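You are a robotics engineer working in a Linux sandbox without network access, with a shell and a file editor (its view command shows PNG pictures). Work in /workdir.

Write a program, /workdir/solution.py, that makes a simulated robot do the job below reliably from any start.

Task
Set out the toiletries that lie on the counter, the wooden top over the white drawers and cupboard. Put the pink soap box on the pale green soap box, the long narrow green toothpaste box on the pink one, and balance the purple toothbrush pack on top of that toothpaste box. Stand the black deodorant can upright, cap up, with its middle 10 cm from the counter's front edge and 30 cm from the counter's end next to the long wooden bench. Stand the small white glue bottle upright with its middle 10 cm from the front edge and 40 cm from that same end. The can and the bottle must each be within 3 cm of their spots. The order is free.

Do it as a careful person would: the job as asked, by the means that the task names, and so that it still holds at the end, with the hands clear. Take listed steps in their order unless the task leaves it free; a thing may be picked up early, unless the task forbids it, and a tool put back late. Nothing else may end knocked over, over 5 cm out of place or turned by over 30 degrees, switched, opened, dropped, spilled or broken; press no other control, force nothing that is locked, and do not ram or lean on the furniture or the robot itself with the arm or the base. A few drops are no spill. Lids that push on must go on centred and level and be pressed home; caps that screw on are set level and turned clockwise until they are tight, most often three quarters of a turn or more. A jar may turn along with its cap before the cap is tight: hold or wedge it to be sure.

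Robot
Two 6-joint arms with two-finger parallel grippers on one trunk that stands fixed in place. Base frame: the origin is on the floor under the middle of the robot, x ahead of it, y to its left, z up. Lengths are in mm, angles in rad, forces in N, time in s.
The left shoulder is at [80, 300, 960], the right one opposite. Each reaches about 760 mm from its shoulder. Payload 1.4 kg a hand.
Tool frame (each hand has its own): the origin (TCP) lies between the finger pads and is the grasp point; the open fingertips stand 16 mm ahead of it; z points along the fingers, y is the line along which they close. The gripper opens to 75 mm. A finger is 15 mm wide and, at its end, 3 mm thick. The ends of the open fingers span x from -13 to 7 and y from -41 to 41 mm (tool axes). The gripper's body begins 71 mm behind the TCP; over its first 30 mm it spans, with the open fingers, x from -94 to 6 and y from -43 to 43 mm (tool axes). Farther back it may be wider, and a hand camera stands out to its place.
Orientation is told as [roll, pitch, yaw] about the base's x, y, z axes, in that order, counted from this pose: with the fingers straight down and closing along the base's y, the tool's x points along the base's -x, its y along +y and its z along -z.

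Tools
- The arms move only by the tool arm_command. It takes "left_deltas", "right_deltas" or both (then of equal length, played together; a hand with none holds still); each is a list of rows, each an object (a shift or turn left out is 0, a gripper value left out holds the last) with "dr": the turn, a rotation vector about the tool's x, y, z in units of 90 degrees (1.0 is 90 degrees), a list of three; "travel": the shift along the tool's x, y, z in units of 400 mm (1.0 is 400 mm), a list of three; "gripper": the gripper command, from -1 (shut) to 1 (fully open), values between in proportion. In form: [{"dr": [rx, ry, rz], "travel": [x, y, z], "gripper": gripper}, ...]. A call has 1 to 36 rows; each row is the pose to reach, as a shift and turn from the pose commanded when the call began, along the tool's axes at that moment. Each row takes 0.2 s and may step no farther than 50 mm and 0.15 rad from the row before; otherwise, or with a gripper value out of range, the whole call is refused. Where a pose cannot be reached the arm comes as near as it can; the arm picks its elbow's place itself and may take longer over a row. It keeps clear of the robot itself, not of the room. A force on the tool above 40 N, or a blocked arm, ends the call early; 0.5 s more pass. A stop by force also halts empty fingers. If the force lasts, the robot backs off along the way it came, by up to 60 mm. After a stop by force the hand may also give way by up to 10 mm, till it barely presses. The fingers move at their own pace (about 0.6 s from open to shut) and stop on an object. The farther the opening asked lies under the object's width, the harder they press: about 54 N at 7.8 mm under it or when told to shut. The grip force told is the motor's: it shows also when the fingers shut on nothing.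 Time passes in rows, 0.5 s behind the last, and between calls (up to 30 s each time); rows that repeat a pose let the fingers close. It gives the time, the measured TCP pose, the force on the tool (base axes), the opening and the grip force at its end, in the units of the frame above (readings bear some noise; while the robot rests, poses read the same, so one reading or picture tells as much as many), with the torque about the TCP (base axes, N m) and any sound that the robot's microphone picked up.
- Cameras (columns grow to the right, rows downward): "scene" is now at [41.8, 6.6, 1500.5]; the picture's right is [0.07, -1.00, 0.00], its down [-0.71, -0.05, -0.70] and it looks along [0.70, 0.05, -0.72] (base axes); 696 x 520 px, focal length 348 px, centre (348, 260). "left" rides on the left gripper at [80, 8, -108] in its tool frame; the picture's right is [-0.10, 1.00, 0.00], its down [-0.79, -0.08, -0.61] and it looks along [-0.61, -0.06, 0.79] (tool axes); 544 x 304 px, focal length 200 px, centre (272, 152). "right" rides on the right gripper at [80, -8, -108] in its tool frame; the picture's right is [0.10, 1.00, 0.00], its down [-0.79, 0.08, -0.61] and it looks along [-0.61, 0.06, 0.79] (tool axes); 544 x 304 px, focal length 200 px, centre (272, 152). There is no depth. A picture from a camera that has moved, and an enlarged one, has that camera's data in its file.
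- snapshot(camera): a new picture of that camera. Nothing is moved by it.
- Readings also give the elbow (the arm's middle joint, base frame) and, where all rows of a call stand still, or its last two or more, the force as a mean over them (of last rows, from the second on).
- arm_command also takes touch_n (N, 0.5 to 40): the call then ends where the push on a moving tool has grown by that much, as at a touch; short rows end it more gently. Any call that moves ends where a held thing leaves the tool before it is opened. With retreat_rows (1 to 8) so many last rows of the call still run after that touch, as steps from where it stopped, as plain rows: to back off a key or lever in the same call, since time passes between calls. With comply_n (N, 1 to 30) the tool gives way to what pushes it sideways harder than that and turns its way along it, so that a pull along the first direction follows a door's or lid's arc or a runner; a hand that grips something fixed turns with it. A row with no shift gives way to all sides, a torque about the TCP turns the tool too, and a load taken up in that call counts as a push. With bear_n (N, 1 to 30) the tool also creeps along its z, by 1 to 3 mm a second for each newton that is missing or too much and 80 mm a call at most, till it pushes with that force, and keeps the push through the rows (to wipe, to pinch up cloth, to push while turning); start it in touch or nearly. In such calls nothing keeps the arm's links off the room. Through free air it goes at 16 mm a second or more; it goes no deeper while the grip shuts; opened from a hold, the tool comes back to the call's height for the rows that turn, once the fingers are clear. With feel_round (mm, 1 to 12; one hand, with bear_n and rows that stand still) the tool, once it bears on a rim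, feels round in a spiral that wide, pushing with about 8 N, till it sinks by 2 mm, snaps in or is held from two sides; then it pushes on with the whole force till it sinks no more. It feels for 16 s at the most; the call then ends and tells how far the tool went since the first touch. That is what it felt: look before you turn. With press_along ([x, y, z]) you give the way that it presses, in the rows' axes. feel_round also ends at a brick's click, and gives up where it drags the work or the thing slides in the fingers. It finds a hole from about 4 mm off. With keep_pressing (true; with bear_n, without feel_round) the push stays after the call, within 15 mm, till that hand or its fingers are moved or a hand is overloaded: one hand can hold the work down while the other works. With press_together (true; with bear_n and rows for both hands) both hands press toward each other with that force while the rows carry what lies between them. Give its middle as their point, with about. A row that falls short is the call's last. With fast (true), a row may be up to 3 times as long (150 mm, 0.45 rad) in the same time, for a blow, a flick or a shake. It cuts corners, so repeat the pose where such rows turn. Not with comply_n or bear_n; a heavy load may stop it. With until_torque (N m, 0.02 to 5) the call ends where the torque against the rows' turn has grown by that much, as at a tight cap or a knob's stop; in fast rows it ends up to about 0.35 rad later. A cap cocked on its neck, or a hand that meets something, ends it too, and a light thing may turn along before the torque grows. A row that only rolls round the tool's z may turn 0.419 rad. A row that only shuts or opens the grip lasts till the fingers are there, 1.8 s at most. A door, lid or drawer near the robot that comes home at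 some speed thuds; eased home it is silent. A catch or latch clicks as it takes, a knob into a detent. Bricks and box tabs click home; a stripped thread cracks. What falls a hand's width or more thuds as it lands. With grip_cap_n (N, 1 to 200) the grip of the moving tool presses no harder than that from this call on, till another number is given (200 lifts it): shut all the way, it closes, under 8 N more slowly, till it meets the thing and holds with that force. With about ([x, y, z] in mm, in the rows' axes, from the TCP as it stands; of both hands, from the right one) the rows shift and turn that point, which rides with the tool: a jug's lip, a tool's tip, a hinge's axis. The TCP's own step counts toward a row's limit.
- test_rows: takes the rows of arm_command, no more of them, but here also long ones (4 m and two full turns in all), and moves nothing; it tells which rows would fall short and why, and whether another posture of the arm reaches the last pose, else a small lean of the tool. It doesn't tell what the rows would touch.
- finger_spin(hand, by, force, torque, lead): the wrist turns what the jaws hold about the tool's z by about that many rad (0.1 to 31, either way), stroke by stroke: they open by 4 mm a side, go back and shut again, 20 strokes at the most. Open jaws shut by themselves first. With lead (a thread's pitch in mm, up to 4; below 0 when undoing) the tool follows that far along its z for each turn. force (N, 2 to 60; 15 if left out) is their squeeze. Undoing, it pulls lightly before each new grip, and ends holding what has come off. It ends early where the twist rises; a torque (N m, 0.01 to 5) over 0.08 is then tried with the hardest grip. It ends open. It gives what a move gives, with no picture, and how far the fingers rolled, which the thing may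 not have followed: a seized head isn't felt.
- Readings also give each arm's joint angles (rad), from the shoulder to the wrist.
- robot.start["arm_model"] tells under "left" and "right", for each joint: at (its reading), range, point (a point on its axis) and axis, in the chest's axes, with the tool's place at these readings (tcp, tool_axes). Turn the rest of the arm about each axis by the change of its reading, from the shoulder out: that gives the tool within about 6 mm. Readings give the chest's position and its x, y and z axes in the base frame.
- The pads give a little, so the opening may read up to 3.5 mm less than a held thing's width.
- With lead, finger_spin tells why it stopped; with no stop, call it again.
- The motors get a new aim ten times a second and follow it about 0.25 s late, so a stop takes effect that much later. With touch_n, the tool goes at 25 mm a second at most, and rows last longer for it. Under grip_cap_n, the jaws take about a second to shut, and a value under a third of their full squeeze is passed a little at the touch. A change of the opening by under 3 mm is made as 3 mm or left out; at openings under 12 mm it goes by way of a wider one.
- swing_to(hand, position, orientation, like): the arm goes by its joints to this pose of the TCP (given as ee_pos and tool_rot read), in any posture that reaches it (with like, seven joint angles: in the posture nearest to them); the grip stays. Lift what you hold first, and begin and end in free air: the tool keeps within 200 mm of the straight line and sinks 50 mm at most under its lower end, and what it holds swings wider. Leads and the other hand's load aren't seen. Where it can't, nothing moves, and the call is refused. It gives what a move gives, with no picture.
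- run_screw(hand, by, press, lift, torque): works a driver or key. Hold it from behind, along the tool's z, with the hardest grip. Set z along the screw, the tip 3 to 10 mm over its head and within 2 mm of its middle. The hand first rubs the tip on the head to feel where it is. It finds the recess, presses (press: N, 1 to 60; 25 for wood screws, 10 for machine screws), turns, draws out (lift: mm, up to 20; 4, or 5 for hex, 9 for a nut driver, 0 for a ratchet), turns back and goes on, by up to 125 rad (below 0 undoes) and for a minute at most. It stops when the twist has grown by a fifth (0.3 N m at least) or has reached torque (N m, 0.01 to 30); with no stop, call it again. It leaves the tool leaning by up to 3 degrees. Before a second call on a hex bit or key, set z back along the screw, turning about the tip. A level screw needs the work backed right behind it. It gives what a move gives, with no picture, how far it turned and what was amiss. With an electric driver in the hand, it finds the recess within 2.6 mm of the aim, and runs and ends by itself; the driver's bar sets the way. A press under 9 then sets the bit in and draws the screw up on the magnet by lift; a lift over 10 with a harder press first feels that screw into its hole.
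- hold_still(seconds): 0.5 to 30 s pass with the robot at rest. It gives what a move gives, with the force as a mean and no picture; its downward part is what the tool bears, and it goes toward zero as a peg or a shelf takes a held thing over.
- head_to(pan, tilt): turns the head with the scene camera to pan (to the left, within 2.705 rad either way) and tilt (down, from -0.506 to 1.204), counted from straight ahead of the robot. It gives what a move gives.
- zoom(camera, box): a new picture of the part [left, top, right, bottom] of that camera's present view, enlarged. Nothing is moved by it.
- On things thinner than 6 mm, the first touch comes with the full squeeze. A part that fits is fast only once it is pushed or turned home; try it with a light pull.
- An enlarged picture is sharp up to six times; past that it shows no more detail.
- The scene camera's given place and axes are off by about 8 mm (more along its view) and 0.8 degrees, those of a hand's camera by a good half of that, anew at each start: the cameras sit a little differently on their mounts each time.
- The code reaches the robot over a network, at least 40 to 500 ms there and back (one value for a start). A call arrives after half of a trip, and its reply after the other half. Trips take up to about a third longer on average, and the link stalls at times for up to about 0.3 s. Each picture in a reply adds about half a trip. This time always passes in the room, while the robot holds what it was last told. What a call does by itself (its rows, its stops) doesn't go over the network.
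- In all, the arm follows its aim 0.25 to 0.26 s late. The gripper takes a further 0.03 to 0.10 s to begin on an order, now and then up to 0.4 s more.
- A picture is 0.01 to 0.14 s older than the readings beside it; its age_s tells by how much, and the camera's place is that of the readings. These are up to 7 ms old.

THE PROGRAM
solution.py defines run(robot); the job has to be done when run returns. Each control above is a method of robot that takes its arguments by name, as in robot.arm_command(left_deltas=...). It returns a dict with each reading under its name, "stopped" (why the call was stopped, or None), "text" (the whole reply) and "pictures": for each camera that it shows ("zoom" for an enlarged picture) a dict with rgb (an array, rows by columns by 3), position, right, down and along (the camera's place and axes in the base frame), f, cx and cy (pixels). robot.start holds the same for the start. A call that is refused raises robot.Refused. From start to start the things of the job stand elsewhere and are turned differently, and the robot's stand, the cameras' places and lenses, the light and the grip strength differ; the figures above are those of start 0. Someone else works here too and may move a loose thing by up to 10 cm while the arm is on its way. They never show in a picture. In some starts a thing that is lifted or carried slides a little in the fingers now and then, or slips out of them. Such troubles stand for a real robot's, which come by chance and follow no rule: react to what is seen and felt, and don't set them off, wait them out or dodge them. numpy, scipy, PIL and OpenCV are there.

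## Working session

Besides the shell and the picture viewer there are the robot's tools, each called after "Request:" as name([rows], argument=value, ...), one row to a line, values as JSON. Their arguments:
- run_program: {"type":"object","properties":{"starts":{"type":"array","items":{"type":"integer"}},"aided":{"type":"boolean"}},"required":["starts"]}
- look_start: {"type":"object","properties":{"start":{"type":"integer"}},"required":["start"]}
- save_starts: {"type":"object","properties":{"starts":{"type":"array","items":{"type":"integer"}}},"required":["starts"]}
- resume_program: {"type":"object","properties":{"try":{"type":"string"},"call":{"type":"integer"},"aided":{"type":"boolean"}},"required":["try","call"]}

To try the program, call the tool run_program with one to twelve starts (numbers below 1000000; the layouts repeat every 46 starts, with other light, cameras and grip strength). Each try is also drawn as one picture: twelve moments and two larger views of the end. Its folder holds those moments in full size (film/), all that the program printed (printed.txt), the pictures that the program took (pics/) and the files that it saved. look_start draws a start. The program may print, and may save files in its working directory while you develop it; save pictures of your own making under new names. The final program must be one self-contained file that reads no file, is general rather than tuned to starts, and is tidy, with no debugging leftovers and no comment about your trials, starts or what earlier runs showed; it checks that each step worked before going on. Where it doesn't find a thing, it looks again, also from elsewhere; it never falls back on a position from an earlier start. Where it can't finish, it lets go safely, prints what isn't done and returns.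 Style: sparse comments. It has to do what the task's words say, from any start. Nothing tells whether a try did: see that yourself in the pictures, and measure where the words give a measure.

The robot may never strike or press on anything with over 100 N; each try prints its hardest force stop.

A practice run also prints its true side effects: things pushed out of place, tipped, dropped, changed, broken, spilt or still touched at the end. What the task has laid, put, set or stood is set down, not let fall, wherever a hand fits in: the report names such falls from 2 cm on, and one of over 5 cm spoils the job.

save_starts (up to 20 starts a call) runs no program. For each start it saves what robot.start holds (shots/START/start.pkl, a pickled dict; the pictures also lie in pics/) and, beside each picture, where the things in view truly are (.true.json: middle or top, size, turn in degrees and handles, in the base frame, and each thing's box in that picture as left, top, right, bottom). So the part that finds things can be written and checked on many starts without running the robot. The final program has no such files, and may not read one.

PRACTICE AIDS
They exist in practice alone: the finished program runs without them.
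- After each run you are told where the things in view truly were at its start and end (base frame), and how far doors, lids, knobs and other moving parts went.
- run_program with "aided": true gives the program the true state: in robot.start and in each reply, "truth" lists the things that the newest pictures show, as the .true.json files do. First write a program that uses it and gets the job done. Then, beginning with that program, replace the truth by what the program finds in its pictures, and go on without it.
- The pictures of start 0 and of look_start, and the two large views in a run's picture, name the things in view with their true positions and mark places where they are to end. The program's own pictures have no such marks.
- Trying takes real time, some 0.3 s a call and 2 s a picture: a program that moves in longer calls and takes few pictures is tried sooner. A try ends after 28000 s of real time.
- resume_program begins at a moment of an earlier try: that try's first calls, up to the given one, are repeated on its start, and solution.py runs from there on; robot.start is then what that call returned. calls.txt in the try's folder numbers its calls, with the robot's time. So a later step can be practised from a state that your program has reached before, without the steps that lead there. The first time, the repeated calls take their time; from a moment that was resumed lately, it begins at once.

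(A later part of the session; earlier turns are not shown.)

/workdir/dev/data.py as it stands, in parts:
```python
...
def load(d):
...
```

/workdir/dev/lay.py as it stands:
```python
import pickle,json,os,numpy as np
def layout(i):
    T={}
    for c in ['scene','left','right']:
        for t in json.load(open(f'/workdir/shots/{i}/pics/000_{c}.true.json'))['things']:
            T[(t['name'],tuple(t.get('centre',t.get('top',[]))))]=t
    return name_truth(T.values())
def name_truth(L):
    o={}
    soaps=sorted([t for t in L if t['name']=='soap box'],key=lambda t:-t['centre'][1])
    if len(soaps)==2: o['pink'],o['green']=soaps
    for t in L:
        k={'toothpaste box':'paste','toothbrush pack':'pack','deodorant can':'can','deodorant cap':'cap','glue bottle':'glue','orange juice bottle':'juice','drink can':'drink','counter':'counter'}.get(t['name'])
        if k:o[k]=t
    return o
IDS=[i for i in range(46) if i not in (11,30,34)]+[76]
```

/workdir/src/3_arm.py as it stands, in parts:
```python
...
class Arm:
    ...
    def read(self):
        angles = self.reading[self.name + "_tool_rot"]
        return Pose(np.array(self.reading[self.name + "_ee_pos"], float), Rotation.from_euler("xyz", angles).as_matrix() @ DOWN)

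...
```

Request:
run_program(starts=[1,2,4,22])

```text
start 1: the program ran to its end; ended at 274 s after 160 calls; force stops 0; side effects: none; picture: runs/017_start1/film.png
truly, at the start (base frame, mm): soap box middle [457.0, 60.0, 915.0], turned -154.0 degrees; soap box middle [489.0, -106.0, 915.0], turned -81.0 degrees; toothpaste box middle [507.0, -308.0, 917.0], turned -68.0 degrees; toothbrush pack middle [716.0, -249.0, 907.0], turned -51.0 degrees; deodorant can middle [470.0, 278.0, 924.0], turned 180.0 degrees; counter top [668.0, 130.0, 900.0], turned 90.0 degrees; glue bottle middle [573.0, 226.0, 944.0], turned -97.0 degrees; deodorant cap middle [470.0, 328.0, 924.0], turned 180.0 degrees; glue cap middle [573.0, 226.0, 993.0], turned -97.0 degrees; orange juice bottle middle [580.0, 460.0, 1016.0], turned -100.0 degrees; drink can middle [540.0, 560.0, 957.0], turned -100.0 degrees; top drawer unit drawer middle [627.0, 430.0, 781.0], slid to 0.0 (shut 0.0, open 475.0); right stock cupboard door middle [427.0, -219.0, 511.0], turned to 0.0 degrees (shut 0.0, open 108.0); lid middle [580.0, 460.0, 1129.0], turned -100.0 degrees; second drawer unit drawer middle [627.0, 430.0, 637.0], slid to 0.0 (shut 0.0, open 475.0)
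truly, at the end (base frame, mm): soap box middle [492.0, -107.0, 946.0], turned 99.0 degrees; soap box middle [489.0, -106.0, 915.0], turned -81.0 degrees; toothpaste box middle [491.0, -107.0, 979.0], turned 86.0 degrees; toothbrush pack middle [494.0, -96.0, 1003.0], turned 86.0 degrees; deodorant can middle [489.0, 339.0, 958.0], turned 173.0 degrees; counter top [668.0, 130.0, 900.0], turned 90.0 degrees; glue bottle middle [485.0, 228.0, 944.0], turned -95.0 degrees; deodorant cap middle [489.0, 339.0, 1008.0], turned 173.0 degrees; drink can middle [540.0, 560.0, 957.0], turned -100.0 degrees; orange juice bottle middle [580.0, 460.0, 1016.0], turned -100.0 degrees; lid middle [580.0, 460.0, 1129.0], turned -100.0 degrees; glue cap middle [485.0, 228.0, 993.0], turned -95.0 degrees
truly, parts that move: top drawer unit drawer slides from 0 (shut) to 475 (open) mm: 0 at the start, 0 to 0 on the way, 0 at the end; right stock cupboard door turns from 0 (shut) to 108 (open) degrees: 0 at the start, 0 to 0 on the way, 0 at the end; second drawer unit drawer slides from 0 (shut) to 475 (open) mm: 0 at the start, 0 to 0 on the way, 0 at the end; light switch rocker turns from -7 (shut) to 7 (open) degrees: 7 at the start, 7 to 7 on the way, 7 at the end; left stock cupboard door turns from 0 (shut) to 108 (open) degrees: 0 at the start, 0 to 0 on the way, 0 at the end

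[108] FETCH paste right cost 9.5 tilt 28 lean 0 q [ 14  31  85  57  27 -98] [0.9 0.  4.1]
[112] look r d [-2.3  5.   4.2  0.5 -0.3 -0. ] counter:1.00/36 paste:0.99/70 pack:0.98/63
[115] look r d [-0.4  2.4 -0.6  0.1  0.2  0.3] counter:1.00/40 paste:0.99/84 pack:1.00/33
[118]   glide 37 x 3 left [ 1.3 -1.5  4.3] F [ 2.6 -0.1 -2.3]
[119] look r d [-0.3 -2.4 -0.7 -0.3  0.  -0.3] counter:1.00/45 paste:1.00/82 pack:1.00/40
[120]   grip 38.8 17.0
[121]   glide 60 x 1 left [ 2.5 -1.   4. ] F [-1.8 -1.6 -3.7]
[122] held paste moved [0.3 0.1 2.4] [-0.1 -0.8  0.4] [ 1. 50.] w 38.8
[125] held paste moved [-0.1 -0.1  0.2] [-0.3 -0.8  0.3] [ 1. 49.] w 38.8
[125] look r d [ 2.3 -2.7  1.4  0.2 -0.3  0.2] counter:1.00/48 pack:1.00/28 pink:1.00/8
[128]   glide 34 x 3 left [1.3 0.  2.8] F [-2.6  0.4 -2.7]
[129] held paste moved [0.  0.1 0.2] [-0.1 -0.2 -0. ] [ 1. 49.] w 38.8
[129] look r d [ 0.8 -0.4 -0.2 -0.  -0.  -0.1] counter:1.00/28 pack:1.00/21 pink:1.00/10
[130]   glide 15 x 1 left [-1.9 -0.9 -4.6] F [6.1 0.7 3. ]
[131]   glide 5 x 1 left [-2.5  0.1 -3.7] F [6.  0.5 4.1]
[133]   glide 60 x 1 left [1.5 0.5 4.4] F [-6.3  0.2 -3.5]
[135] survey green:0.90 juice:0.55 drink:0.58 can:0.93 glue:0.64 pack:0.89 pink:0.64 paste:0.89  
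[135] FETCH pack right cost 9.2 tilt 49 lean 0 q [ 4 61 36 37 24 23] [-26.7   0.   12.3]
[138] look r d [-0.8 -2.7 -1.8 -0.3  0.4 -0.2] counter:1.00/76 pack:1.00/32
[141]   glide 46 x 3 left [ 0.1  0.2 -3.8] F [14.7  2.1  1.9]
[142] look r d [ 1.7  2.4 -1.6  0.2  0.2 -0. ] counter:1.00/84 pack:0.98/45
[144] look r d [ 0.5 -0.   2.1  0.  -0.2  0. ] counter:1.00/77 pack:1.00/24
[145]   grip 19.2 11.7
[146]   glide 60 x 1 left [3.  2.4 4.1] F [9.7 1.1 2.1]
[147] held pack moved [-5.8 -1.1 -4.7] [ 0.3 -1.2 -0.2] [ 1. 22.] w 19.2
[149] held pack moved [ 0. -0.  0.] [ 0. -0.  0.] [ 1. 22.] w 19.2
[149] look r d [ 0.4 -0.1  0.2 -0.6 -0.8 -0.1] counter:1.00/41
[152]   glide 29 x 3 left [ 0.7 -0.6 -1.9] F [0.6 0.6 2. ]
[153] held pack moved [-0. -0. -0.] [-0.  0. -0.] [ 1. 22.] w 19.2
[153] look r d [-0.1  0.   0.2  0.1 -0.2  0.1] counter:1.00/40 can:1.00/2
[154]   glide 21 x 1 left [-1.8 -2.3 -8.7] F [0.6 1.4 3. ]
[155]   glide 9 x 1 left [-1.9 -2.9 -7.1] F [-1.3 -1.4  5.5]
[156]   glide 8 x 1 left [-1.2 -4.7 -6.4] F [3.7 0.  8.8]
[158]   glide 60 x 1 left [2.3 3.9 7. ] F [-11.2   0.7  -5.4]
[160] survey green:0.82 juice:0.56 drink:0.59 can:0.93 glue:0.66 pink:0.62 paste:0.91 pack:0.84[-1.3  5.2  0. ]  
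All toiletries are set out.
calls 160 real 402

start 2: the program ran to its end; ended at 471 s after 173 calls; force stops 0; side effects: none; picture: runs/017_start2/film.png
truly, at the start (base frame, mm): soap box middle [495.0, -30.0, 915.0], turned -169.0 degrees; soap box middle [521.0, -161.0, 915.0], turned -158.0 degrees; toothpaste box middle [558.0, -288.0, 917.0], turned 21.0 degrees; toothbrush pack middle [732.0, -244.0, 907.0], turned -60.0 degrees; deodorant can middle [520.0, 228.0, 924.0], turned 180.0 degrees; glue bottle middle [662.0, 80.0, 944.0], turned -50.0 degrees; deodorant cap middle [520.0, 278.0, 924.0], turned 180.0 degrees; orange juice bottle middle [630.0, 410.0, 1016.0], turned -100.0 degrees; drink can middle [590.0, 510.0, 957.0], turned -100.0 degrees; top drawer unit drawer middle [677.0, 380.0, 781.0], slid to 0.0 (shut 0.0, open 475.0); lid middle [630.0, 410.0, 1129.0], turned -100.0 degrees; glue cap middle [662.0, 80.0, 993.0], turned -50.0 degrees; second drawer unit drawer middle [677.0, 380.0, 637.0], slid to 0.0 (shut 0.0, open 475.0); right stock cupboard door middle [477.0, -269.0, 511.0], turned to 0.0 degrees (shut 0.0, open 108.0)
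truly, at the end (base frame, mm): soap box middle [606.0, -197.0, 946.0], turned -160.0 degrees; soap box middle [605.0, -196.0, 915.0], turned -159.0 degrees; toothpaste box middle [558.0, -288.0, 917.0], turned 21.0 degrees; toothbrush pack middle [732.0, -244.0, 907.0], turned -60.0 degrees; deodorant can middle [542.0, 288.0, 958.0], turned 164.0 degrees; counter top [718.0, 80.0, 900.0], turned 90.0 degrees; glue bottle middle [540.0, 187.0, 944.0], turned 21.0 degrees; drink can middle [590.0, 510.0, 957.0], turned -100.0 degrees; deodorant cap middle [542.0, 288.0, 1008.0], turned 164.0 degrees
truly, parts that move: top drawer unit drawer slides from 0 (shut) to 475 (open) mm: 0 at the start, 0 to 0 on the way, 0 at the end; second drawer unit drawer slides from 0 (shut) to 475 (open) mm: 0 at the start, 0 to 0 on the way, 0 at the end; right stock cupboard door turns from 0 (shut) to 108 (open) degrees: 0 at the start, 0 to 0 on the way, 0 at the end; left stock cupboard door turns from 0 (shut) to 108 (open) degrees: 0 at the start, 0 to 0 on the way, 0 at the end; light switch rocker turns from -7 (shut) to 7 (open) degrees: 7 at the start, 7 to 7 on the way, 7 at the end
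 moved [-0.  -0.  -0.1] [ 0.  -0.1 -0.1] [ 1. 76.] w 63.2
[136] look r d [ 1.  -0.5  1.4 -0.   0.  -0.2] counter:1.00/54 paste:0.97/54 pack:1.00/24 green:1.00/50
[138] held pink moved [-0.   0.2  0. ] [-0.3 -0.  -0. ] [ 0.9 76. ] w 63.2
[138] look r d [-0.1 -0.1 -0.1  0.1 -0.1  0. ] counter:1.00/54 paste:0.95/62 pack:1.00/23 green:1.00/49
[139]   glide 18 x 1 left [-3.1 -0.3 -2.2] F [-0.3 -1.1  2.8]
[143] survey paste:0.91 pack:0.90 juice:0.48 drink:0.66 can:0.91 glue:0.77 green:0.94 pink:0.92  
[143] SHOVE pack right  cost 6.8 tilt 61 at [-118.   -0.    0.] [45.  0.  0.] from [ 721.9 -247.5  907.5] 119 to [ 699.9 -208.3  907.5] 119
[144]   grip 0.0 39.8
Trying again: the right arm fell short
Trying again: the right arm fell short
[148] survey paste:0.90 pack:0.90 juice:0.48 drink:0.66 can:0.92 glue:0.75 green:0.91 pink:0.92  
[148] SHOVE pack right  cost 7.2 tilt 62 at [-118.    0.    0.] [45. -0.  0.] from [ 721.9 -247.6  907.5] 119 to [ 699.8 -208.4  907.5] 119
[149]   grip 0.0 40.3
Trying again: the right arm fell short
Trying again: the right arm fell short
[153] survey paste:0.90 pack:0.90 juice:0.47 drink:0.64 can:0.91 glue:0.82 green:0.94 pink:0.92  
[153] SHOVE pack right  cost 5.9 tilt 62 at [-118.   -0.    0.] [45.  0.  0.] from [ 721.8 -247.6  907.5] 119 to [ 699.7 -208.4  907.5] 119
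[154]   grip 0.0 39.8
Trying again: the right arm fell short
Trying again: the right arm fell short
[158] survey paste:0.90 pack:0.91 juice:0.48 drink:0.63 can:0.91 glue:0.77 green:0.88 pink:0.92  
[158] SHOVE pack right  cost 7.0 tilt 61 at [-118.    0.    0.] [45.  0.  0.] from [ 721.8 -247.6  907.5] 119 to [ 699.7 -208.4  907.5] 119
[159]   grip 0.0 40.0
Trying again: the right arm fell short
Trying again: the right arm fell short
[163] survey paste:0.90 pack:0.91 juice:0.48 drink:0.65 can:0.92 glue:0.69 green:0.93 pink:0.92  
[163] SHOVE pack right  cost 5.6 tilt 60 at [-118.    0.    0.] [45. -0.  0.] from [ 721.8 -247.6  907.5] 119 to [ 699.7 -208.4  907.5] 119
[164]   grip 0.0 40.4
Trying again: the right arm fell short
Trying again: the right arm fell short
[168] survey paste:0.90 pack:0.91 juice:0.49 drink:0.65 can:0.90 glue:0.78 green:0.93 pink:0.91  
[168] SHOVE pack right  cost 7.4 tilt 61 at [-118.    0.    0.] [45.  0.  0.] from [ 721.8 -247.6  907.5] 119 to [ 699.7 -208.4  907.5] 119
[169]   grip 0.0 40.0
Trying again: the right arm fell short
Stopped, as too many steps went wrong. Not in place: toothpaste box, toothbrush pack
calls 173 real 669

start 4: the program ran to its end; ended at 561 s after 298 calls; force stops 0; side effects: none; picture: runs/017_start4/film.png
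truly, at the start (base frame, mm): soap box middle [530.0, -7.0, 915.0], turned 84.0 degrees; soap box middle [574.0, -119.0, 915.0], turned 10.0 degrees; toothpaste box middle [615.0, -285.0, 917.0], turned 109.0 degrees; toothbrush pack middle [832.0, -212.0, 907.0], turned 59.0 degrees; deodorant can middle [570.0, 278.0, 924.0], turned 180.0 degrees; counter top [768.0, 130.0, 900.0], turned 90.0 degrees; glue bottle middle [694.0, 297.0, 944.0], turned 61.0 degrees; deodorant cap middle [570.0, 328.0, 924.0], turned 180.0 degrees; glue cap middle [694.0, 297.0, 993.0], turned 61.0 degrees; orange juice bottle middle [680.0, 460.0, 1016.0], turned -100.0 degrees; drink can middle [640.0, 560.0, 957.0], turned -100.0 degrees; top drawer unit drawer middle [727.0, 430.0, 781.0], slid to 0.0 (shut 0.0, open 475.0); right stock cupboard door middle [527.0, -219.0, 511.0], turned to 0.0 degrees (shut 0.0, open 108.0); lid middle [680.0, 460.0, 1129.0], turned -100.0 degrees; second drawer unit drawer middle [727.0, 430.0, 637.0], slid to 0.0 (shut 0.0, open 475.0)
truly, at the end (base frame, mm): soap box middle [576.0, -119.0, 946.0], turned 10.0 degrees; soap box middle [574.0, -119.0, 915.0], turned 10.0 degrees; toothpaste box middle [576.0, -119.0, 979.0], turned 9.0 degrees; toothbrush pack middle [579.0, -115.0, 1003.0], turned 16.0 degrees; deodorant can middle [589.0, 335.0, 958.0], turned 49.0 degrees; counter top [768.0, 130.0, 900.0], turned 90.0 degrees; glue bottle middle [586.0, 235.0, 944.0], turned 47.0 degrees
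truly, parts that move: top drawer unit drawer slides from 0 (shut) to 475 (open) mm: 0 at the start, 0 to 0 on the way, 0 at the end; right stock cupboard door turns from 0 (shut) to 108 (open) degrees: 0 at the start, 0 to 0 on the way, 0 at the end; second drawer unit drawer slides from 0 (shut) to 475 (open) mm: 0 at the start, 0 to 0 on the way, 0 at the end; left stock cupboard door turns from 0 (shut) to 108 (open) degrees: 0 at the start, 0 to 0 on the way, 0 at the end
   12.3]
[254] look r d [-4.   1.7 -3.8  2.1  0.2 -0.5] counter:0.96/85 green:0.97/63 can:1.00/7 glue:1.00/2 pack:0.95/31 pink:0.92/58 paste:1.00/96
[257]   glide 57 x 3 left [ 2.2 -1.1  6.5] F [ 7.3 -1.   0.6]
[258] look r d [ 2.3  4.5  2.9 -0.5 -0.2  0.3] counter:0.93/93 green:1.00/57 pack:0.85/48 pink:0.98/56 paste:0.99/31
[261]   glide 7 x 3 left [-3.  -0.3 -4.6] F [0.6 0.3 1.6]
[262] look r d [ 0.2 -0.4  1.1  0.1 -0.1 -0. ] counter:0.96/91 green:1.00/58 pack:0.92/35 pink:0.97/57 paste:0.89/34
[264] look r d [-0.1 -0.9 -0.2 -0.1  0.1 -0.1] counter:0.94/96 green:0.98/56 pack:0.97/38 pink:0.98/56 paste:1.00/32
[266] look r d [-0.4 -2.4  0.3  0.  -0.1 -0. ] counter:0.80/99 green:1.00/61 pack:0.96/73 pink:1.00/58 paste:1.00/25
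[267]   grip 34.4 11.1
Trying again: the grip on the toothbrush pack is wrong
[269]   glide 45 x 1 left [ 1.8 -0.5  6.6] F [ 4.6  0.8 -0.8]
[271] survey green:0.91 juice:0.52 drink:0.56 can:0.56 glue:0.72 pack:0.85 pink:0.57 paste:0.86  
[271] FETCH pack right cost 7.9 tilt 49 lean 0 q [ -8  54  46  44 -38 -43] [-46.1   0.   12.3]
[274] look r d [-0.   1.1 -0.   0.4 -0.1 -0.1] counter:0.91/97 green:1.00/53 can:1.00/5 pack:0.98/35 pink:1.00/50 paste:0.98/57
[277]   glide 47 x 3 left [ 0.9 -1.6 -0.8] F [-0.6  0.2 -1.6]
[278] look r d [-0.1  3.2 -0.6 -0.2  0.1  0.4] counter:0.90/111 green:0.91/55 pack:0.92/56 pink:0.94/51 paste:0.92/43
[281]   glide 4 x 3 left [ 1.7 -0.3  0.9] F [-5.7  2.3 -2.8]
[282] look r d [-0.1 -0.7  0.6 -0.   0.  -0. ] counter:0.92/118 green:0.92/54 pack:1.00/45 pink:0.98/50 paste:0.95/42
[284] look r d [ 0.7 -1.7  0.7 -0.1 -0.1 -0.4] counter:0.81/126 green:1.00/58 pack:0.98/45 pink:0.99/53 paste:1.00/37
[285]   grip 19.8 10.6
[286]   glide 60 x 1 left [4.3 3.  2.8] F [-0.4  1.1 -3.1]
[287] held pack moved [-2.1 -4.3  0.7] [-0.7 -0.7 -0.5] [ 1. 41.] w 19.8
[289] held pack moved [ 0.2 -0.3  0.3] [0.1 0.2 0.1] [ 1. 42.] w 19.8
[289] look r d [ 2.  -4.6 -0.8 -1.9  0.3  0.4] counter:1.00/66 can:1.00/16 glue:0.93/37 pink:1.00/14 paste:0.98/46
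[292]   glide 27 x 3 left [ 1.4 -1.   0.3] F [-3.8 -1.9 -1.8]
[293] held pack moved [ 0.  -0.1 -0. ] [0.1 0.  0. ] [ 1. 42.] w 19.8
[293] look r d [-0.4 -0.6 -0.   0.1 -0.2 -0.1] counter:1.00/74 green:1.00/10 can:1.00/15 glue:0.91/38 pink:0.96/26 paste:0.97/36
[296]   glide 60 x 1 left [2.6 1.2 5.2] F [ 0.5 -1.  -2.9]
[298] survey green:0.96 juice:0.51 drink:0.55 can:0.57 glue:0.70 pink:0.63 paste:0.74 pack:0.91[-0.1  3.   0. ]  
All toiletries are set out.
calls 298 real 752

start 22: the program ran to its end; ended at 245 s after 142 calls; force stops 0; side effects: none; picture: runs/017_start22/film.png
truly, at the start (base frame, mm): soap box middle [477.0, 21.0, 915.0], turned -62.0 degrees; soap box middle [453.0, -186.0, 915.0], turned -13.0 degrees; toothpaste box middle [631.0, -274.0, 917.0], turned 82.0 degrees; toothbrush pack middle [717.0, -201.0, 907.0], turned -89.0 degrees; deodorant can middle [470.0, 278.0, 924.0], turned 180.0 degrees; counter top [668.0, 130.0, 900.0], turned 90.0 degrees; glue bottle middle [582.0, 183.0, 944.0], turned -105.0 degrees; deodorant cap middle [470.0, 328.0, 924.0], turned 180.0 degrees; glue cap middle [582.0, 183.0, 993.0], turned -105.0 degrees; orange juice bottle middle [580.0, 460.0, 1016.0], turned -100.0 degrees; drink can middle [540.0, 560.0, 957.0], turned -100.0 degrees; top drawer unit drawer middle [627.0, 430.0, 781.0], slid to 0.0 (shut 0.0, open 475.0); right stock cupboard door middle [427.0, -219.0, 511.0], turned to 0.0 degrees (shut 0.0, open 108.0); lid middle [580.0, 460.0, 1129.0], turned -100.0 degrees; second drawer unit drawer middle [627.0, 430.0, 637.0], slid to 0.0 (shut 0.0, open 475.0)
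truly, at the end (base frame, mm): soap box middle [477.0, 21.0, 915.0], turned -62.0 degrees; soap box middle [453.0, -186.0, 915.0], turned -13.0 degrees; toothpaste box middle [631.0, -274.0, 917.0], turned 82.0 degrees; toothbrush pack middle [717.0, -201.0, 907.0], turned -89.0 degrees; deodorant can middle [557.0, 276.0, 924.0], turned -84.0 degrees; counter top [668.0, 130.0, 900.0], turned 90.0 degrees; glue bottle middle [582.0, 183.0, 944.0], turned -105.0 degrees; drink can middle [540.0, 560.0, 957.0], turned -100.0 degrees; lid middle [580.0, 460.0, 1129.0], turned -100.0 degrees; orange juice bottle middle [580.0, 460.0, 1016.0], turned -100.0 degrees
truly, parts that move: top drawer unit drawer slides from 0 (shut) to 475 (open) mm: 0 at the start, 0 to 0 on the way, 0 at the end; right stock cupboard door turns from 0 (shut) to 108 (open) degrees: 0 at the start, 0 to 0 on the way, 0 at the end; second drawer unit drawer slides from 0 (shut) to 475 (open) mm: 0 at the start, 0 to 0 on the way, 0 at the end
] look l d [ 0.  -0.3 -0.4 -0.   0.1  0.1] counter:0.99/46 pack:0.92/12 glue:0.59/29 can:0.02/54
Trying again: the deodorant can is no longer where it was
[104] survey green:0.98 paste:0.82 pink:0.86 pack:0.91 glue:0.71 juice:0.57 drink:0.60 can:0.92  
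[104] FETCH can left cost 2.7 tilt 41 lean 0 q [ -7  24  94  22  -9 -11] [ 1.8 -0.   2.9]
[107] look l d [0.2 0.1 0.  0.1 0.1 0.1] counter:0.98/45 pack:0.97/12 glue:0.61/28 can:0.03/54
Trying again: the deodorant can is no longer where it was
[108]   glide 45 x 1 left [-4.1  1.1  5.7] F [-0.3 -0.1 -2.5]
[111] survey green:0.98 paste:0.83 pink:0.85 pack:0.91 glue:0.73 juice:0.56 drink:0.61 can:0.92  
[111] FETCH can left cost 2.8 tilt 43 lean 0 q [ -8  22  99  18 -10 -11] [ 2.  -0.   9.3]
[114] look l d [ 0.3  0.4  0.5 -0.  -0.   0.1] counter:0.98/46 pack:0.89/13 glue:0.50/26 can:0.04/50
Trying again: the deodorant can is no longer where it was
[117] survey green:0.98 paste:0.83 pink:0.91 pack:0.91 glue:0.73 juice:0.58 drink:0.60 can:0.90  
[117] FETCH can left cost 2.7 tilt 41 lean 0 q [ -8  24  96  21  -9 -11] [1.8 0.  4.4]
[120] look l d [-0.1  0.  -0.3  0.   0.  -0. ] counter:1.00/45 pack:0.88/12 glue:0.55/29 can:0.04/53
Trying again: the deodorant can is no longer where it was
[123] survey green:0.97 paste:0.82 pink:0.87 pack:0.91 glue:0.79 juice:0.55 drink:0.60 can:0.93  
[123] FETCH can left cost 2.7 tilt 40 lean 0 q [ -8  24  95  22  -9 -11] [ 1.8 -0.   6.9]
[126] look l d [ 0.1  0.3 -0.  -0.1 -0.1  0.1] counter:1.00/44 pack:0.88/12 glue:0.45/25 can:0.03/52
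Trying again: the deodorant can is no longer where it was
[127]   glide 45 x 1 left [-4.3  1.8  5.5] F [ 3.5 -0.5 -1.5]
[130] survey green:0.98 paste:0.87 pink:0.84 pack:0.91 glue:0.71 juice:0.56 drink:0.61 can:0.88  
[130] FETCH can left cost 2.7 tilt 40 lean 0 q [ -7  24  95  23  -9 -11] [1.8 0.  5.4]
[133] look l d [-0.1 -0.2 -0.1  0.   0.1 -0. ] counter:1.00/44 pack:0.92/12 glue:0.53/26 can:0.07/53
Trying again: the deodorant can is no longer where it was
[136] survey green:0.98 paste:0.82 pink:0.85 pack:0.91 glue:0.69 juice:0.57 drink:0.61 can:0.88  
[136] FETCH can left cost 2.7 tilt 43 lean 0 q [ -8  23  98  18 -10 -11] [ 2.  -0.   4.8]
[139] look l d [ 0.2  0.   0.3  0.  -0.  -0. ] counter:0.99/46 pack:0.98/12 glue:0.62/29 can:0.03/54
Trying again: the deodorant can is no longer where it was
Stopped, as too many steps went wrong. Not in place: deodorant can, glue bottle, pink soap box, toothpaste box, toothbrush pack
calls 142 real 348
```

```bash
cd /workdir && head -30 runs/017_start22/printed.txt | cut -c1-220; ls runs/017_start22 | head -30; echo; sed -n '140,152p' runs/017_start2/calls.txt | cut -c1-300; grep -n "Trying\|SHOVE\|FETCH" runs/017_start2/printed.txt | cut -c1-200 | head -20; echo;  grep -n "Trying\|SHOVE\|FETCH" runs/017_start4/printed.txt | cut -c1-200;  echo;  grep -n "Trying\|SHOVE\|FETCH" runs/017_start1/printed.txt | cut -c1-200
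```

```text
[20] survey green:0.94[ 456.5 -193.7  915.5] paste:0.92[ 633.4 -282.2  917. ] pink:0.92[481.3  13.4 915.5] pack:0.91[ 719.8 -209.6  907.5] can:0.73[475.2 277.1 924.5] glue:0.70[630.3 188.5 916. ] juice:0.55[ 585.7  452.2
[20] FETCH can left cost 6.4 tilt 31 lean 6 q [ 4 27 82 66 31 95] [-3.1  0.5  4.7]
[23] look l d [ 4.  -7.7  3.9  1.1 -2.2  0.3] counter:1.00/63 green:0.98/23 paste:1.00/7 pink:0.94/32 can:1.00/53 glue:0.18/41
[26]   glide 26 x 3 left [1.9 0.2 1.6] F [-2.4 -0.9 -1. ]
[27] look l d [-0.  -2.  -0.9 -0.  -0.  -0.4] counter:1.00/62 green:0.96/19 paste:1.00/5 pink:0.99/29 can:1.00/61 glue:0.15/40
[30]   glide 35 x 3 left [-0.2 -0.   1.5] F [-3.4 -0.6 -1.1]
[31] look l d [ 0.2  1.3 -0.4 -0.3  0.2  0.4] counter:1.00/63 paste:1.00/1 pink:0.98/12 can:0.98/63 glue:0.21/36
[32]   grip 47.6 34.9
[33]   glide 60 x 1 left [-0.5  0.2  3.4] F [-4.5 -1.8 -2.7]
[34] held can moved [ 0.2  0.1 -1. ] [ 0.2 -0.1  0.4] [ 1. 50.] w 47.6
[36] held can moved [-0.   0.  -0.2] [ 0.  -0.1 -0. ] [ 1. 50.] w 47.6
[36] look l d [0. 0. 0. 0. 0. 0.] counter:1.00/36 glue:0.17/44
Trying again: the hand's camera does not bear the map out
[37] survey green:0.98 paste:0.90 pink:0.82 pack:0.90 glue:0.00 juice:0.42 drink:0.26  
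[39] held can moved [ 0.  -0.  -0.1] [-0. -0.  0.] [ 1. 50.] w 47.6
[39] look l d [0. 0. 0. 0. 0. 0.] counter:1.00/34 glue:0.19/45
Trying again: the hand's camera does not bear the map out
[40] survey green:0.98 paste:0.90 pink:0.85 pack:0.91 glue:0.00 juice:0.40 MISSING ['drink']
[42] held can moved [ 0.1 -0.   0. ] [ 0. -0.  0.] [ 1. 50.] w 47.6
[42] look l d [-0.1 12.6  6.4 -5.1 -0.2  1. ] counter:0.93/41 glue:0.25/37
[45]   glide 37 x 3 left [-1.   0.1 -3.3] F [-3.6  2.9 -0.9]
[46] held can moved [-0.1  0.1 -0.1] [-0.  -0.1 -0.1] [ 0.9 50. ] w 47.6
[46] look l d [ 1.9 19.6  0.1 -1.   0.6  0.7] counter:0.75/42 glue:0.62/16
[49]   glide 20 x 3 left [ 0.4 -0.5  1.9] F [ 6.4 -5.1 -2.7]
[50] held can moved [ 0.  -0.1  0.1] [0.  0.1 0.1] [ 0.9 50. ] w 47.6
[50] look l d [-0.2  0.1  0.1  0.2 -0.  -0.1] counter:0.79/40 glue:0.44/24
[51]   glide 17 x 1 left [ -0.7  -2.4 -15.8] F [ 0.6 -2.2  3.7]
[52]   glide 16 x 1 left [ -0.2  -1.8 -14.5] F [-3.3  2.4  6.2]
[53]   glide 15 x 1 left [ -0.6  -1.8 -13.9] F [-4.4  2.6 10.5]
Trying again: the deodorant can has not come down on its place
calls.txt
film
film.png
log.pkl
pics
printed.txt
solution.py
v020_survey.jpg
v023_look.jpg
v027_look.jpg
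v031_look.jpg
v034_held.jpg
v036_held.jpg
v036_look.jpg
v037_survey.jpg
v039_held.jpg
v039_look.jpg
v040_survey.jpg
v042_held.jpg
v042_look.jpg
v046_held.jpg
v046_look.jpg
v050_held.jpg
v050_look.jpg
v054_survey.jpg
v056_survey.jpg
v058_held.jpg
v058_look.jpg
v062_held.jpg
v062_look.jpg

140 262.5 s arm_command
141 264.7 s arm_command
142 271.6 s arm_command
143 271.9 s zoom
144 291.1 s arm_command
145 298.6 s arm_command
146 305.6 s arm_command
147 306.9 s arm_command
148 307.2 s zoom
149 320.8 s arm_command
150 328.1 s arm_command
151 335.2 s arm_command
152 336.4 s arm_command
3:[20] FETCH can left cost 6.5 tilt 36 lean 6 q [ 0 35 70 67 35 90] [-2.9  0.4  8.4]
20:[46] FETCH glue left cost 1.1 tilt 52 lean 0 q [-15  49  55  21  20  15] [-3.9 -0.5 -6.6]
39:[78] FETCH pink right cost 4.4 tilt 34 lean 0 q [34 32 79 37 13 20] [-3.5  0.   7.7]
51:Trying again: the green soap box is no longer where it was
61:[110] FETCH pink right cost 6.5 tilt 39 lean -1 q [ 18  37  71  32 -17 -24] [2.9 0.1 8.3]
83:[143] SHOVE pack right  cost 6.8 tilt 61 at [-118.   -0.    0.] [45.  0.  0.] from [ 721.9 -247.5  907.5] 119 to [ 699.9 -208.3  907.5] 119
85:Trying again: the right arm fell short
86:Trying again: the right arm fell short
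88:[148] SHOVE pack right  cost 7.2 tilt 62 at [-118.    0.    0.] [45. -0.  0.] from [ 721.9 -247.6  907.5] 119 to [ 699.8 -208.4  907.5] 119
90:Trying again: the right arm fell short
91:Trying again: the right arm fell short
93:[153] SHOVE pack right  cost 5.9 tilt 62 at [-118.   -0.    0.] [45.  0.  0.] from [ 721.8 -247.6  907.5] 119 to [ 699.7 -208.4  907.5] 119
95:Trying again: the right arm fell short
96:Trying again: the right arm fell short
98:[158] SHOVE pack right  cost 7.0 tilt 61 at [-118.    0.    0.] [45.  0.  0.] from [ 721.8 -247.6  907.5] 119 to [ 699.7 -208.4  907.5] 119
100:Trying again: the right arm fell short
101:Trying again: the right arm fell short
103:[163] SHOVE pack right  cost 5.6 tilt 60 at [-118.    0.    0.] [45. -0.  0.] from [ 721.8 -247.6  907.5] 119 to [ 699.7 -208.4  907.5] 119
105:Trying again: the right arm fell short
106:Trying again: the right arm fell short

3:[20] SHOVE can left  cost 1.3 tilt 29 at [  0.  -27.5  19.2] [ 0.  45.9  1.8] from [584.1 266.  924.5] 89 to [547.2 259.5 924.5] 111
11:[34] FETCH can left cost 7.2 tilt 26 lean -10 q [ 13  46  60  68  25 -79] [-3.5  0.8 10.9]
14:Trying again: the deodorant can cannot be reached that way
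16:[42] FETCH can left cost 8.9 tilt 25 lean -11 q [ 11  44  60  68  24 -82] [-4.7  0.9  1.8]
31:[65] FETCH glue left cost 8.2 tilt 57 lean 0 q [ -7  58  39  36 -33 -29] [-3.8  1.9 -6.9]
44:Trying again: the left arm fell short
46:[89] FETCH glue left cost 1.1 tilt 53 lean 0 q [-14  49  54  29 -24 -23] [-4.   0.4 -9.9]
59:[116] SHOVE paste right  cost 1.4 tilt 36 at [-45.3 -23.    0. ] [13.9 78.7  0. ] from [ 618.9 -305.   917. ] 108 to [ 576.7 -300.9  917. ] 61
66:[129] SHOVE pack right PRESS cost 9.7 tilt 64 at [-82.6  -0.    0. ] [-140.4   76.7    0. ] from [ 836.6 -235.8  907.5] 59 to [ 698.  -315.8  907.5] 59
74:[143] SHOVE pack right  cost 3.6 tilt 40 at [-35.4 -13.    0. ] [ 2. 45.  0.] from [ 713.3 -305.6  907.5] 56 to [ 684.5 -281.5  907.5] 44
84:[160] FETCH pink right cost 6.7 tilt 37 lean -5 q [ 26  47  51  52 -26 -52] [-7.4  0.4 11.2]
88:Trying again: the pink soap box is no longer where it was
90:[172] SHOVE pink right  cost 2.7 tilt 44 at [-29.8 -35.    0. ] [-7.3 49.5  0. ] from [611.5  -7.3 915.5] 78 to [591.    5.3 915.5] 39
100:[191] FETCH pink right cost 5.6 tilt 40 lean 0 q [ 28  52  47  42 -19 -23] [-7.4 -0.   7.3]
120:[224] FETCH paste right cost 6.0 tilt 43 lean 0 q [ -7  40  65  64 -44 -77] [-1.   0.   5.5]
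136:[251] FETCH pack right cost 7.0 tilt 49 lean 0 q [ -6  56  43  43 -38 -39] [-24.7  -0.   12.3]
145:Trying again: the grip on the toothbrush pack is wrong
148:[271] FETCH pack right cost 7.9 tilt 49 lean 0 q [ -8  54  46  44 -38 -43] [-46.1   0.   12.3]

3:[20] FETCH can left cost 7.7 tilt 33 lean 8 q [ 7 27 82 66 33 99] [-4.4  0.6 12.8]
18:[43] FETCH glue left cost 2.2 tilt 45 lean 0 q [-16  30  80  34 -31 -37] [-2.3  2.7 -7.4]
34:[67] SHOVE pack right  cost 2.9 tilt 39 at [ 73.2 -13.    0. ] [-13.3  78.3   0. ] from [ 717.7 -252.1  907.5] 128 to [ 691.5 -286.4  907.5] 157
42:[81] FETCH pink left cost 6.2 tilt 49 lean 0 q [-44  26  91  37 -45 -58] [-8.7 -0.   6.3]
59:[108] FETCH paste right cost 9.5 tilt 28 lean 0 q [ 14  31  85  57  27 -98] [0.9 0.  4.1]
76:[135] FETCH pack right cost 9.2 tilt 49 lean 0 q [ 4 61 36 37 24 23] [-26.7   0.   12.3]
```

```bash
cd /workdir && python - <<'E'
import pickle,numpy as np
L=pickle.load(open('runs/017_start2/log.pkl','rb'))
for i in range(142,152):
    n,k,r=L[i]
    print(i+1,n,k,r.get('right_ee_pos'),r.get('right_tool_rot'),r.get('right_joint angles'), r['text'][:300].replace('\n',' | ') if n=='arm_command' else '')
E
```

```text
143 zoom {'camera': 'scene', 'box': [156, 93, 558, 394]} None None None 
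144 arm_command {'grip_cap_n': 15} [142.7, -506.5, 1060.9] [0.019, -0.537, -1.164] [-1.215, -0.459, 0.0, 1.892, 1.173, 1.527, -0.042] time_s: 291.1 | left_ee_pos: [155.0, 519.9, 1063.3] | left_tool_rot: [-0.009, -0.538, 1.146] | left_wrist_force: [-1.7, -0.6, -1.1] | left_mean force: [-1.58, -1.04, -1.56] | left_ft_torque: [-0.04, 0.04, 0.03] | left_gripper_width: 62.6 | left_gripper_force: 0.1 | left_joint angles: [-1.175, -0.398, 0.0, 1.848, 1.
145 arm_command {} [743.1, -385.2, 987.6] [-1.014, -0.543, 1.557] [-0.166, 0.937, 0.0, 0.85, 0.298, 1.161, -1.175] time_s: 298.6 | left_ee_pos: [155.0, 519.9, 1063.3] | left_tool_rot: [-0.009, -0.538, 1.146] | left_wrist_force: [-1.4, -2.3, -1.9] | left_ft_torque: [-0.06, 0.05, 0.07] | left_gripper_width: 62.6 | left_gripper_force: 0.1 | left_joint angles: [-1.175, -0.398, 0.0, 1.848, 1.152, 1.548, -0.024] | left_elbow: [27.9, 
146 arm_command {} [154.4, -510.7, 1050.2] [-0.007, -0.543, -1.133] [-1.148, -0.45, 0.0, 1.934, 1.114, 1.569, -0.014] time_s: 305.6 | left_ee_pos: [155.0, 519.9, 1063.3] | left_tool_rot: [-0.009, -0.538, 1.146] | left_wrist_force: [-1.4, -1.9, -1.7] | left_ft_torque: [-0.05, 0.03, 0.02] | left_gripper_width: 62.6 | left_gripper_force: 0.0 | left_joint angles: [-1.175, -0.398, 0.0, 1.848, 1.152, 1.548, -0.024] | left_elbow: [27.9, 
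147 arm_command {} [156.8, -523.6, 1076.7] [-0.007, -0.532, -1.15] [-1.161, -0.358, 0.0, 1.765, 1.201, 1.573, -0.009] time_s: 306.9 | left_ee_pos: [155.0, 519.9, 1063.3] | left_tool_rot: [-0.009, -0.539, 1.146] | left_wrist_force: [-2.1, -0.9, -0.3] | left_ft_torque: [-0.05, 0.04, 0.01] | left_gripper_width: 62.6 | left_gripper_force: 0.0 | left_joint angles: [-1.175, -0.398, 0.0, 1.848, 1.152, 1.548, -0.024] | left_elbow: [27.9, 
148 zoom {'camera': 'scene', 'box': [156, 93, 558, 394]} None None None 
149 arm_command {'grip_cap_n': 15} [156.9, -524.0, 1077.4] [-0.007, -0.532, -1.15] [-1.161, -0.356, 0.0, 1.763, 1.203, 1.571, -0.009] time_s: 320.8 | left_ee_pos: [155.0, 519.9, 1063.3] | left_tool_rot: [-0.009, -0.539, 1.146] | left_wrist_force: [-1.3, -1.0, -1.7] | left_mean force: [-1.44, -0.98, -1.82] | left_ft_torque: [-0.02, 0.01, 0.03] | left_gripper_width: 62.6 | left_gripper_force: 0.1 | left_joint angles: [-1.175, -0.398, 0.0, 1.848, 1.
150 arm_command {} [740.6, -386.6, 982.2] [-1.065, -0.473, 1.541] [-0.148, 0.883, 0.0, 1.005, 0.157, 1.243, -1.206] time_s: 328.1 | left_ee_pos: [155.0, 519.9, 1063.3] | left_tool_rot: [-0.009, -0.539, 1.146] | left_wrist_force: [-2.1, -0.7, -1.4] | left_ft_torque: [-0.04, 0.04, -0.01] | left_gripper_width: 62.6 | left_gripper_force: 0.0 | left_joint angles: [-1.175, -0.398, 0.0, 1.848, 1.152, 1.548, -0.024] | left_elbow: [27.9,
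151 arm_command {} [161.2, -509.4, 1055.0] [-0.019, -0.55, -1.121] [-1.105, -0.443, 0.0, 1.913, 1.122, 1.599, 0.014] time_s: 335.2 | left_ee_pos: [155.0, 519.9, 1063.3] | left_tool_rot: [-0.009, -0.539, 1.146] | left_wrist_force: [-2.5, -0.6, -2.2] | left_ft_torque: [-0.02, 0.03, 0.04] | left_gripper_width: 62.6 | left_gripper_force: 0.0 | left_joint angles: [-1.175, -0.398, 0.0, 1.848, 1.152, 1.548, -0.024] | left_elbow: [27.9, 
152 arm_command {} [154.7, -522.7, 1074.9] [-0.002, -0.529, -1.164] [-1.168, -0.361, 0.0, 1.775, 1.201, 1.571, -0.003] time_s: 336.4 | left_ee_pos: [155.0, 519.9, 1063.3] | left_tool_rot: [-0.009, -0.539, 1.146] | left_wrist_force: [-1.8, -1.3, -1.9] | left_ft_torque: [-0.02, 0.03, 0.01] | left_gripper_width: 62.6 | left_gripper_force: 0.1 | left_joint angles: [-1.175, -0.398, 0.0, 1.848, 1.152, 1.548, -0.024] | left_elbow: [27.9, 
```

View /workdir/runs/017_start22/v020_survey.jpg

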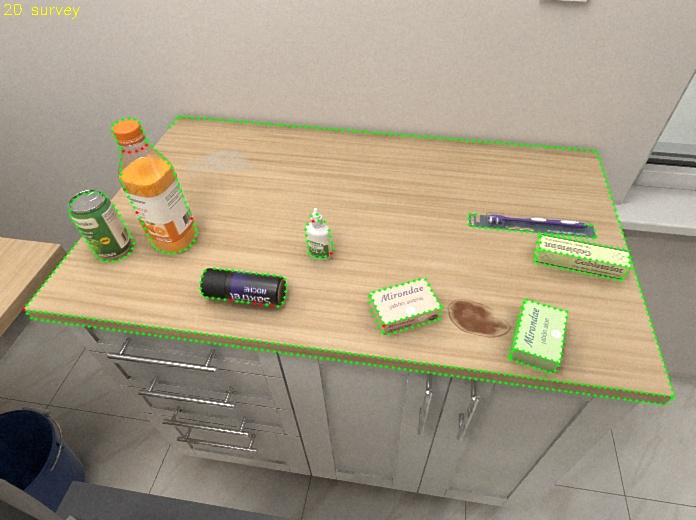

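```bash
cd /workdir && ls runs/017_start22/pics | head -30; sed -n '30,50p' runs/017_start22/printed.txt | cut -c1-200; cat dev/u1.py; cat dev/load.py
```

```text
000_left.json
000_left.png
000_right.json
000_right.png
000_scene.json
000_scene.png
005_left.json
005_left.png
006_zoom.json
006_zoom.png
011_right.json
011_right.png
012_zoom.json
012_zoom.png
014_scene.json
014_scene.png
015_zoom.json
015_zoom.png
016_zoom.json
016_zoom.png
017_zoom.json
017_zoom.png
018_zoom.json
018_zoom.png
019_zoom.json
019_zoom.png
020_zoom.json
020_zoom.png
021_zoom.json
021_zoom.png
Trying again: the deodorant can has not come down on its place
[54] survey green:0.98 paste:0.89 pink:0.83 pack:0.91 glue:0.00 juice:0.51 drink:0.17[579.3 588.4 957.5]  
Trying again: the left arm fell short
[56] survey green:0.98 paste:0.92 pink:0.85 pack:0.90 glue:0.72 juice:0.62 drink:0.00  
[58] held can moved [-0.  -0.1  0.2] [ 0.  -0.5  0.1] [ 1. 50.] w 47.6
[58] look l d [ 2.7  6.8  0.   4.9 -0.1 -3. ] counter:1.00/31 pack:0.86/9 glue:0.43/38
[61]   glide 18 x 3 left [3.5 0.3 4.1] F [-1.7  0.4 -4.4]
[62] held can moved [ 0.   0.  -0.1] [-0. -0. -0.] [ 1. 50.] w 47.6
[62] look l d [-0.5 -0.6 -0.2  0.1  0.2 -0.3] counter:0.96/35 pack:0.88/8 glue:0.52/33
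[64] held can moved [-0.  0. -0.] [ 0. -0. -0.] [ 1. 50.] w 47.6
[64] look l d [-0.7 -0.9 -0.2  0.  -0.1 -0.3] counter:0.86/33 pack:0.97/8 glue:0.55/37
[65]   glide 19 x 1 left [-2.5 -0.1 -7.4] F [ 2.1 -0.4  3.1]
[66]   glide 8 x 1 left [-2.5  0.5 -6.7] F [-3.9  0.2  1.8]
[67]   glide 7 x 1 left [-3.  -0.4 -5.4] F [-3.3 -0.2  4.3]
[69]   glide 60 x 1 left [-2.   0.9 11.4] F [ 0.8  0.2 -1.6]
[72] survey green:0.98 paste:0.88 pink:0.84 pack:0.90 glue:0.72 juice:0.53 can:0.95[ -0.3 -39.6   0. ] drink:0.58[-37.5 -40.5   0. ]  
[72] FETCH can left cost 2.6 tilt 41 lean 0 q [ -7  23  96  20  -8 -10] [ 1.8 -0.   4.8]
[75] look l d [ 0.7 -1.1  0.4 -0.2 -0.3  0. ] counter:0.99/45 pack:0.99/13 glue:0.54/29 can:0.09/54
Trying again: the deodorant can is no longer where it was
[78] survey green:0.98 paste:0.85 pink:0.82 pack:0.90 glue:0.71 juice:0.56 drink:0.61 can:0.94  
[78] FETCH can left cost 2.7 tilt 48 lean 0 q [ -8  20 105   8 -10  -9] [2.6 0.  4. ]
exec(open('/workdir/dev/load.py').read())
import t11,t5,kin
from multiprocessing import Pool
cv2.setNumThreads(1)
CS=list(t11.cases())
def one(i):
    name,pic,T,s=CS[i];v=View(pic);t0=time.time()
    if s:
        for h in ('left','right'):
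            q=kin.qof(h,s[h+'_joint angles'])[None];p,R=kin.fk(h,q);H=t5.hand_points(75);A,ra=t5.arm_points(h,q)
            P=np.r_[p+H[:,:3]@R[0].T,A[0]];r=np.r_[H[:,3],ra]+15
            for u,d,rr in zip(v.project(P),v.depth(P),r): cv2.circle(v.free,tuple(u.astype(int)),int(rr*v.f/d),0,-1)
    c,fix=find_counter(v);v.pose=fix*v.pose;v.classify(c)
    tc,W=truth_world(T);M=Pose(c.p,c.R)*Pose(tc.p,tc.R).inverse()
    F=find_things(v,c,list(make_things().values()),[]);o=[]
    if 'can' in F: F['can']=cap_first(v,F['can'],[])
    for k in W:
        t=W[k].at(*(M*W[k]));vis=v.shows(t.placed(t.skin())).mean()
        e=norm(F[k].p-t.p) if k in F else -1
        if k in F and (abs(F[k].R[:,2]@t.R[:,2]-1)>.1): e+=1000
        if (e>14 and (k not in BYSTANDERS or vis>.8)) or (e<0 and vis>.8): o.append(f'{k}:{e:.0f}(vis {vis:.1f})')
    if norm(c.p-tc.p)>35: o=[f'COUNTER {c.p-tc.p} {v.support(c)}']
    return name,o
if __name__=='__main__':
    with Pool(2) as P: R=P.map(one,range(len(CS)))
    for n,o in R:
        if o: print(n,*o)
import glob,sys,pickle,os,time
sys.path.insert(0,'/workdir/dev')
for _f in sorted(glob.glob('/workdir/src/[0-9]*.py')): exec(compile(open(_f).read(),_f,'exec'))
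from data import load,grid,RUNS,name_truth
from lay import layout,IDS
np.set_printoptions(precision=1,suppress=True,linewidth=170)
def truth_world(T):
    th=make_things();W={}
    for k,t in T.items():
        if k not in th: continue
        c=t['centre'];R=rz(np.radians(t['yaw']))
        if k=='can':
            R=rx(-np.pi/2);c=np.array(c)+[0,6,0]
        W[k]=th[k].resting(c,R,900)
    if 'counter' in T: C=np.array(T['counter']['top'],float)
    else: C=np.array(T['can']['centre'])+[198.,-148,0]
    counter=Counter().at([C[0]+23,C[1]+4,900-12.75],np.eye(3))
    return counter,W
```

```bash
cd /workdir && cat dev/ed.py && cat dev/data.py | head -40 && cat > dev/w1.py <<'E'
exec(open('/workdir/dev/load.py').read())
import json
def pic(path):
    d=json.load(open(path+'.json'));rgb=cv2.imread(path+'.png')[...,::-1].copy();return d,rgb
d,rgb=pic('runs/017_start22/pics/016_zoom');print(d)
E
python dev/w1.py
```

```text
def sub(f,a,b):
    s=open(f).read(); assert a in s,(f,a); open(f,'w').write(s.replace(a,b))
def between(f,a,b,new):
    s=open(f).read(); i=s.index(a); j=s.index(b,i) if b else len(s); open(f,'w').write(s[:i]+new+s[j:])
G,V,A,P,J=[f'/workdir/src/{n}.py' for n in ('1_geom','2_vision','3_arm','4_plan','5_job')];H='/workdir/dev/hooks.py'
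import pickle,sys,os,cv2,glob,numpy as np
sys.path.insert(0,'/workdir/dev')
def name_truth(L):
    o={}
    soaps=sorted([t for t in L if t['name']=='soap box'],key=lambda t:-t['centre'][1])
    if len(soaps)==2: o['pink'],o['green']=soaps
    for t in L:
        k={'toothpaste box':'paste','toothbrush pack':'pack','deodorant can':'can','deodorant cap':'cap','glue bottle':'glue','orange juice bottle':'juice','drink can':'drink','counter':'counter'}.get(t['name'])
        if k:o[k]=t
    return o
def load(d):
    log=pickle.load(open(d+'/log.pkl','rb'))
    Z=[(n,k,list(r['pictures'].values())[0],st,r.get('truth')) for n,k,r,st in log[1:] if r.get('pictures')]
    T=name_truth(Z[0][4])
    if 'counter' not in T:
        x,y,_=T['can']['centre'];T['counter']={'top':[x+198,y-148,900]}
    return dict(T=T,over=Z[0][2],full=Z[1][2],halves=[Z[2][2],Z[3][2]],near=dict(zip(('pink','green','paste','pack','can','glue'),[z[2] for z in Z[4:10]])),
      hand=[(k['camera'],k['target'],p,st,Z[i+1][2]) for i,(n,k,p,st,_) in enumerate(Z) if 'target' in k],
      tips=[(k['camera'],Z[i-1][2],p,st) for i,(n,k,p,st,_) in enumerate(Z) if n=='zoom' and k['camera']!='scene'])
def grid(ims,n,path,scale=1):
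    ims=list(ims)
    while len(ims)%n: ims.append(ims[0]*0)
    g=np.vstack([np.hstack(ims[i:i+n]) for i in range(0,len(ims),n)])
    if scale!=1: g=cv2.resize(g,None,fx=scale,fy=scale,interpolation=cv2.INTER_AREA)
    cv2.imwrite(path,g[:,:,::-1] if g.ndim==3 else g,[1,88])
RUNS=sorted(glob.glob('/workdir/runs/007_*'),key=lambda s:int(s.split('start')[-1]))
{'position': [38.1, 12.7, 1496.1], 'right': [0.1496, -0.9887, 0.0], 'down': [-0.7427, -0.1124, -0.6601], 'along': [0.6527, 0.0988, -0.7512], 'f': 453.0, 'cx': 363.7, 'cy': 271.8, 'age_s': 0.026}
```

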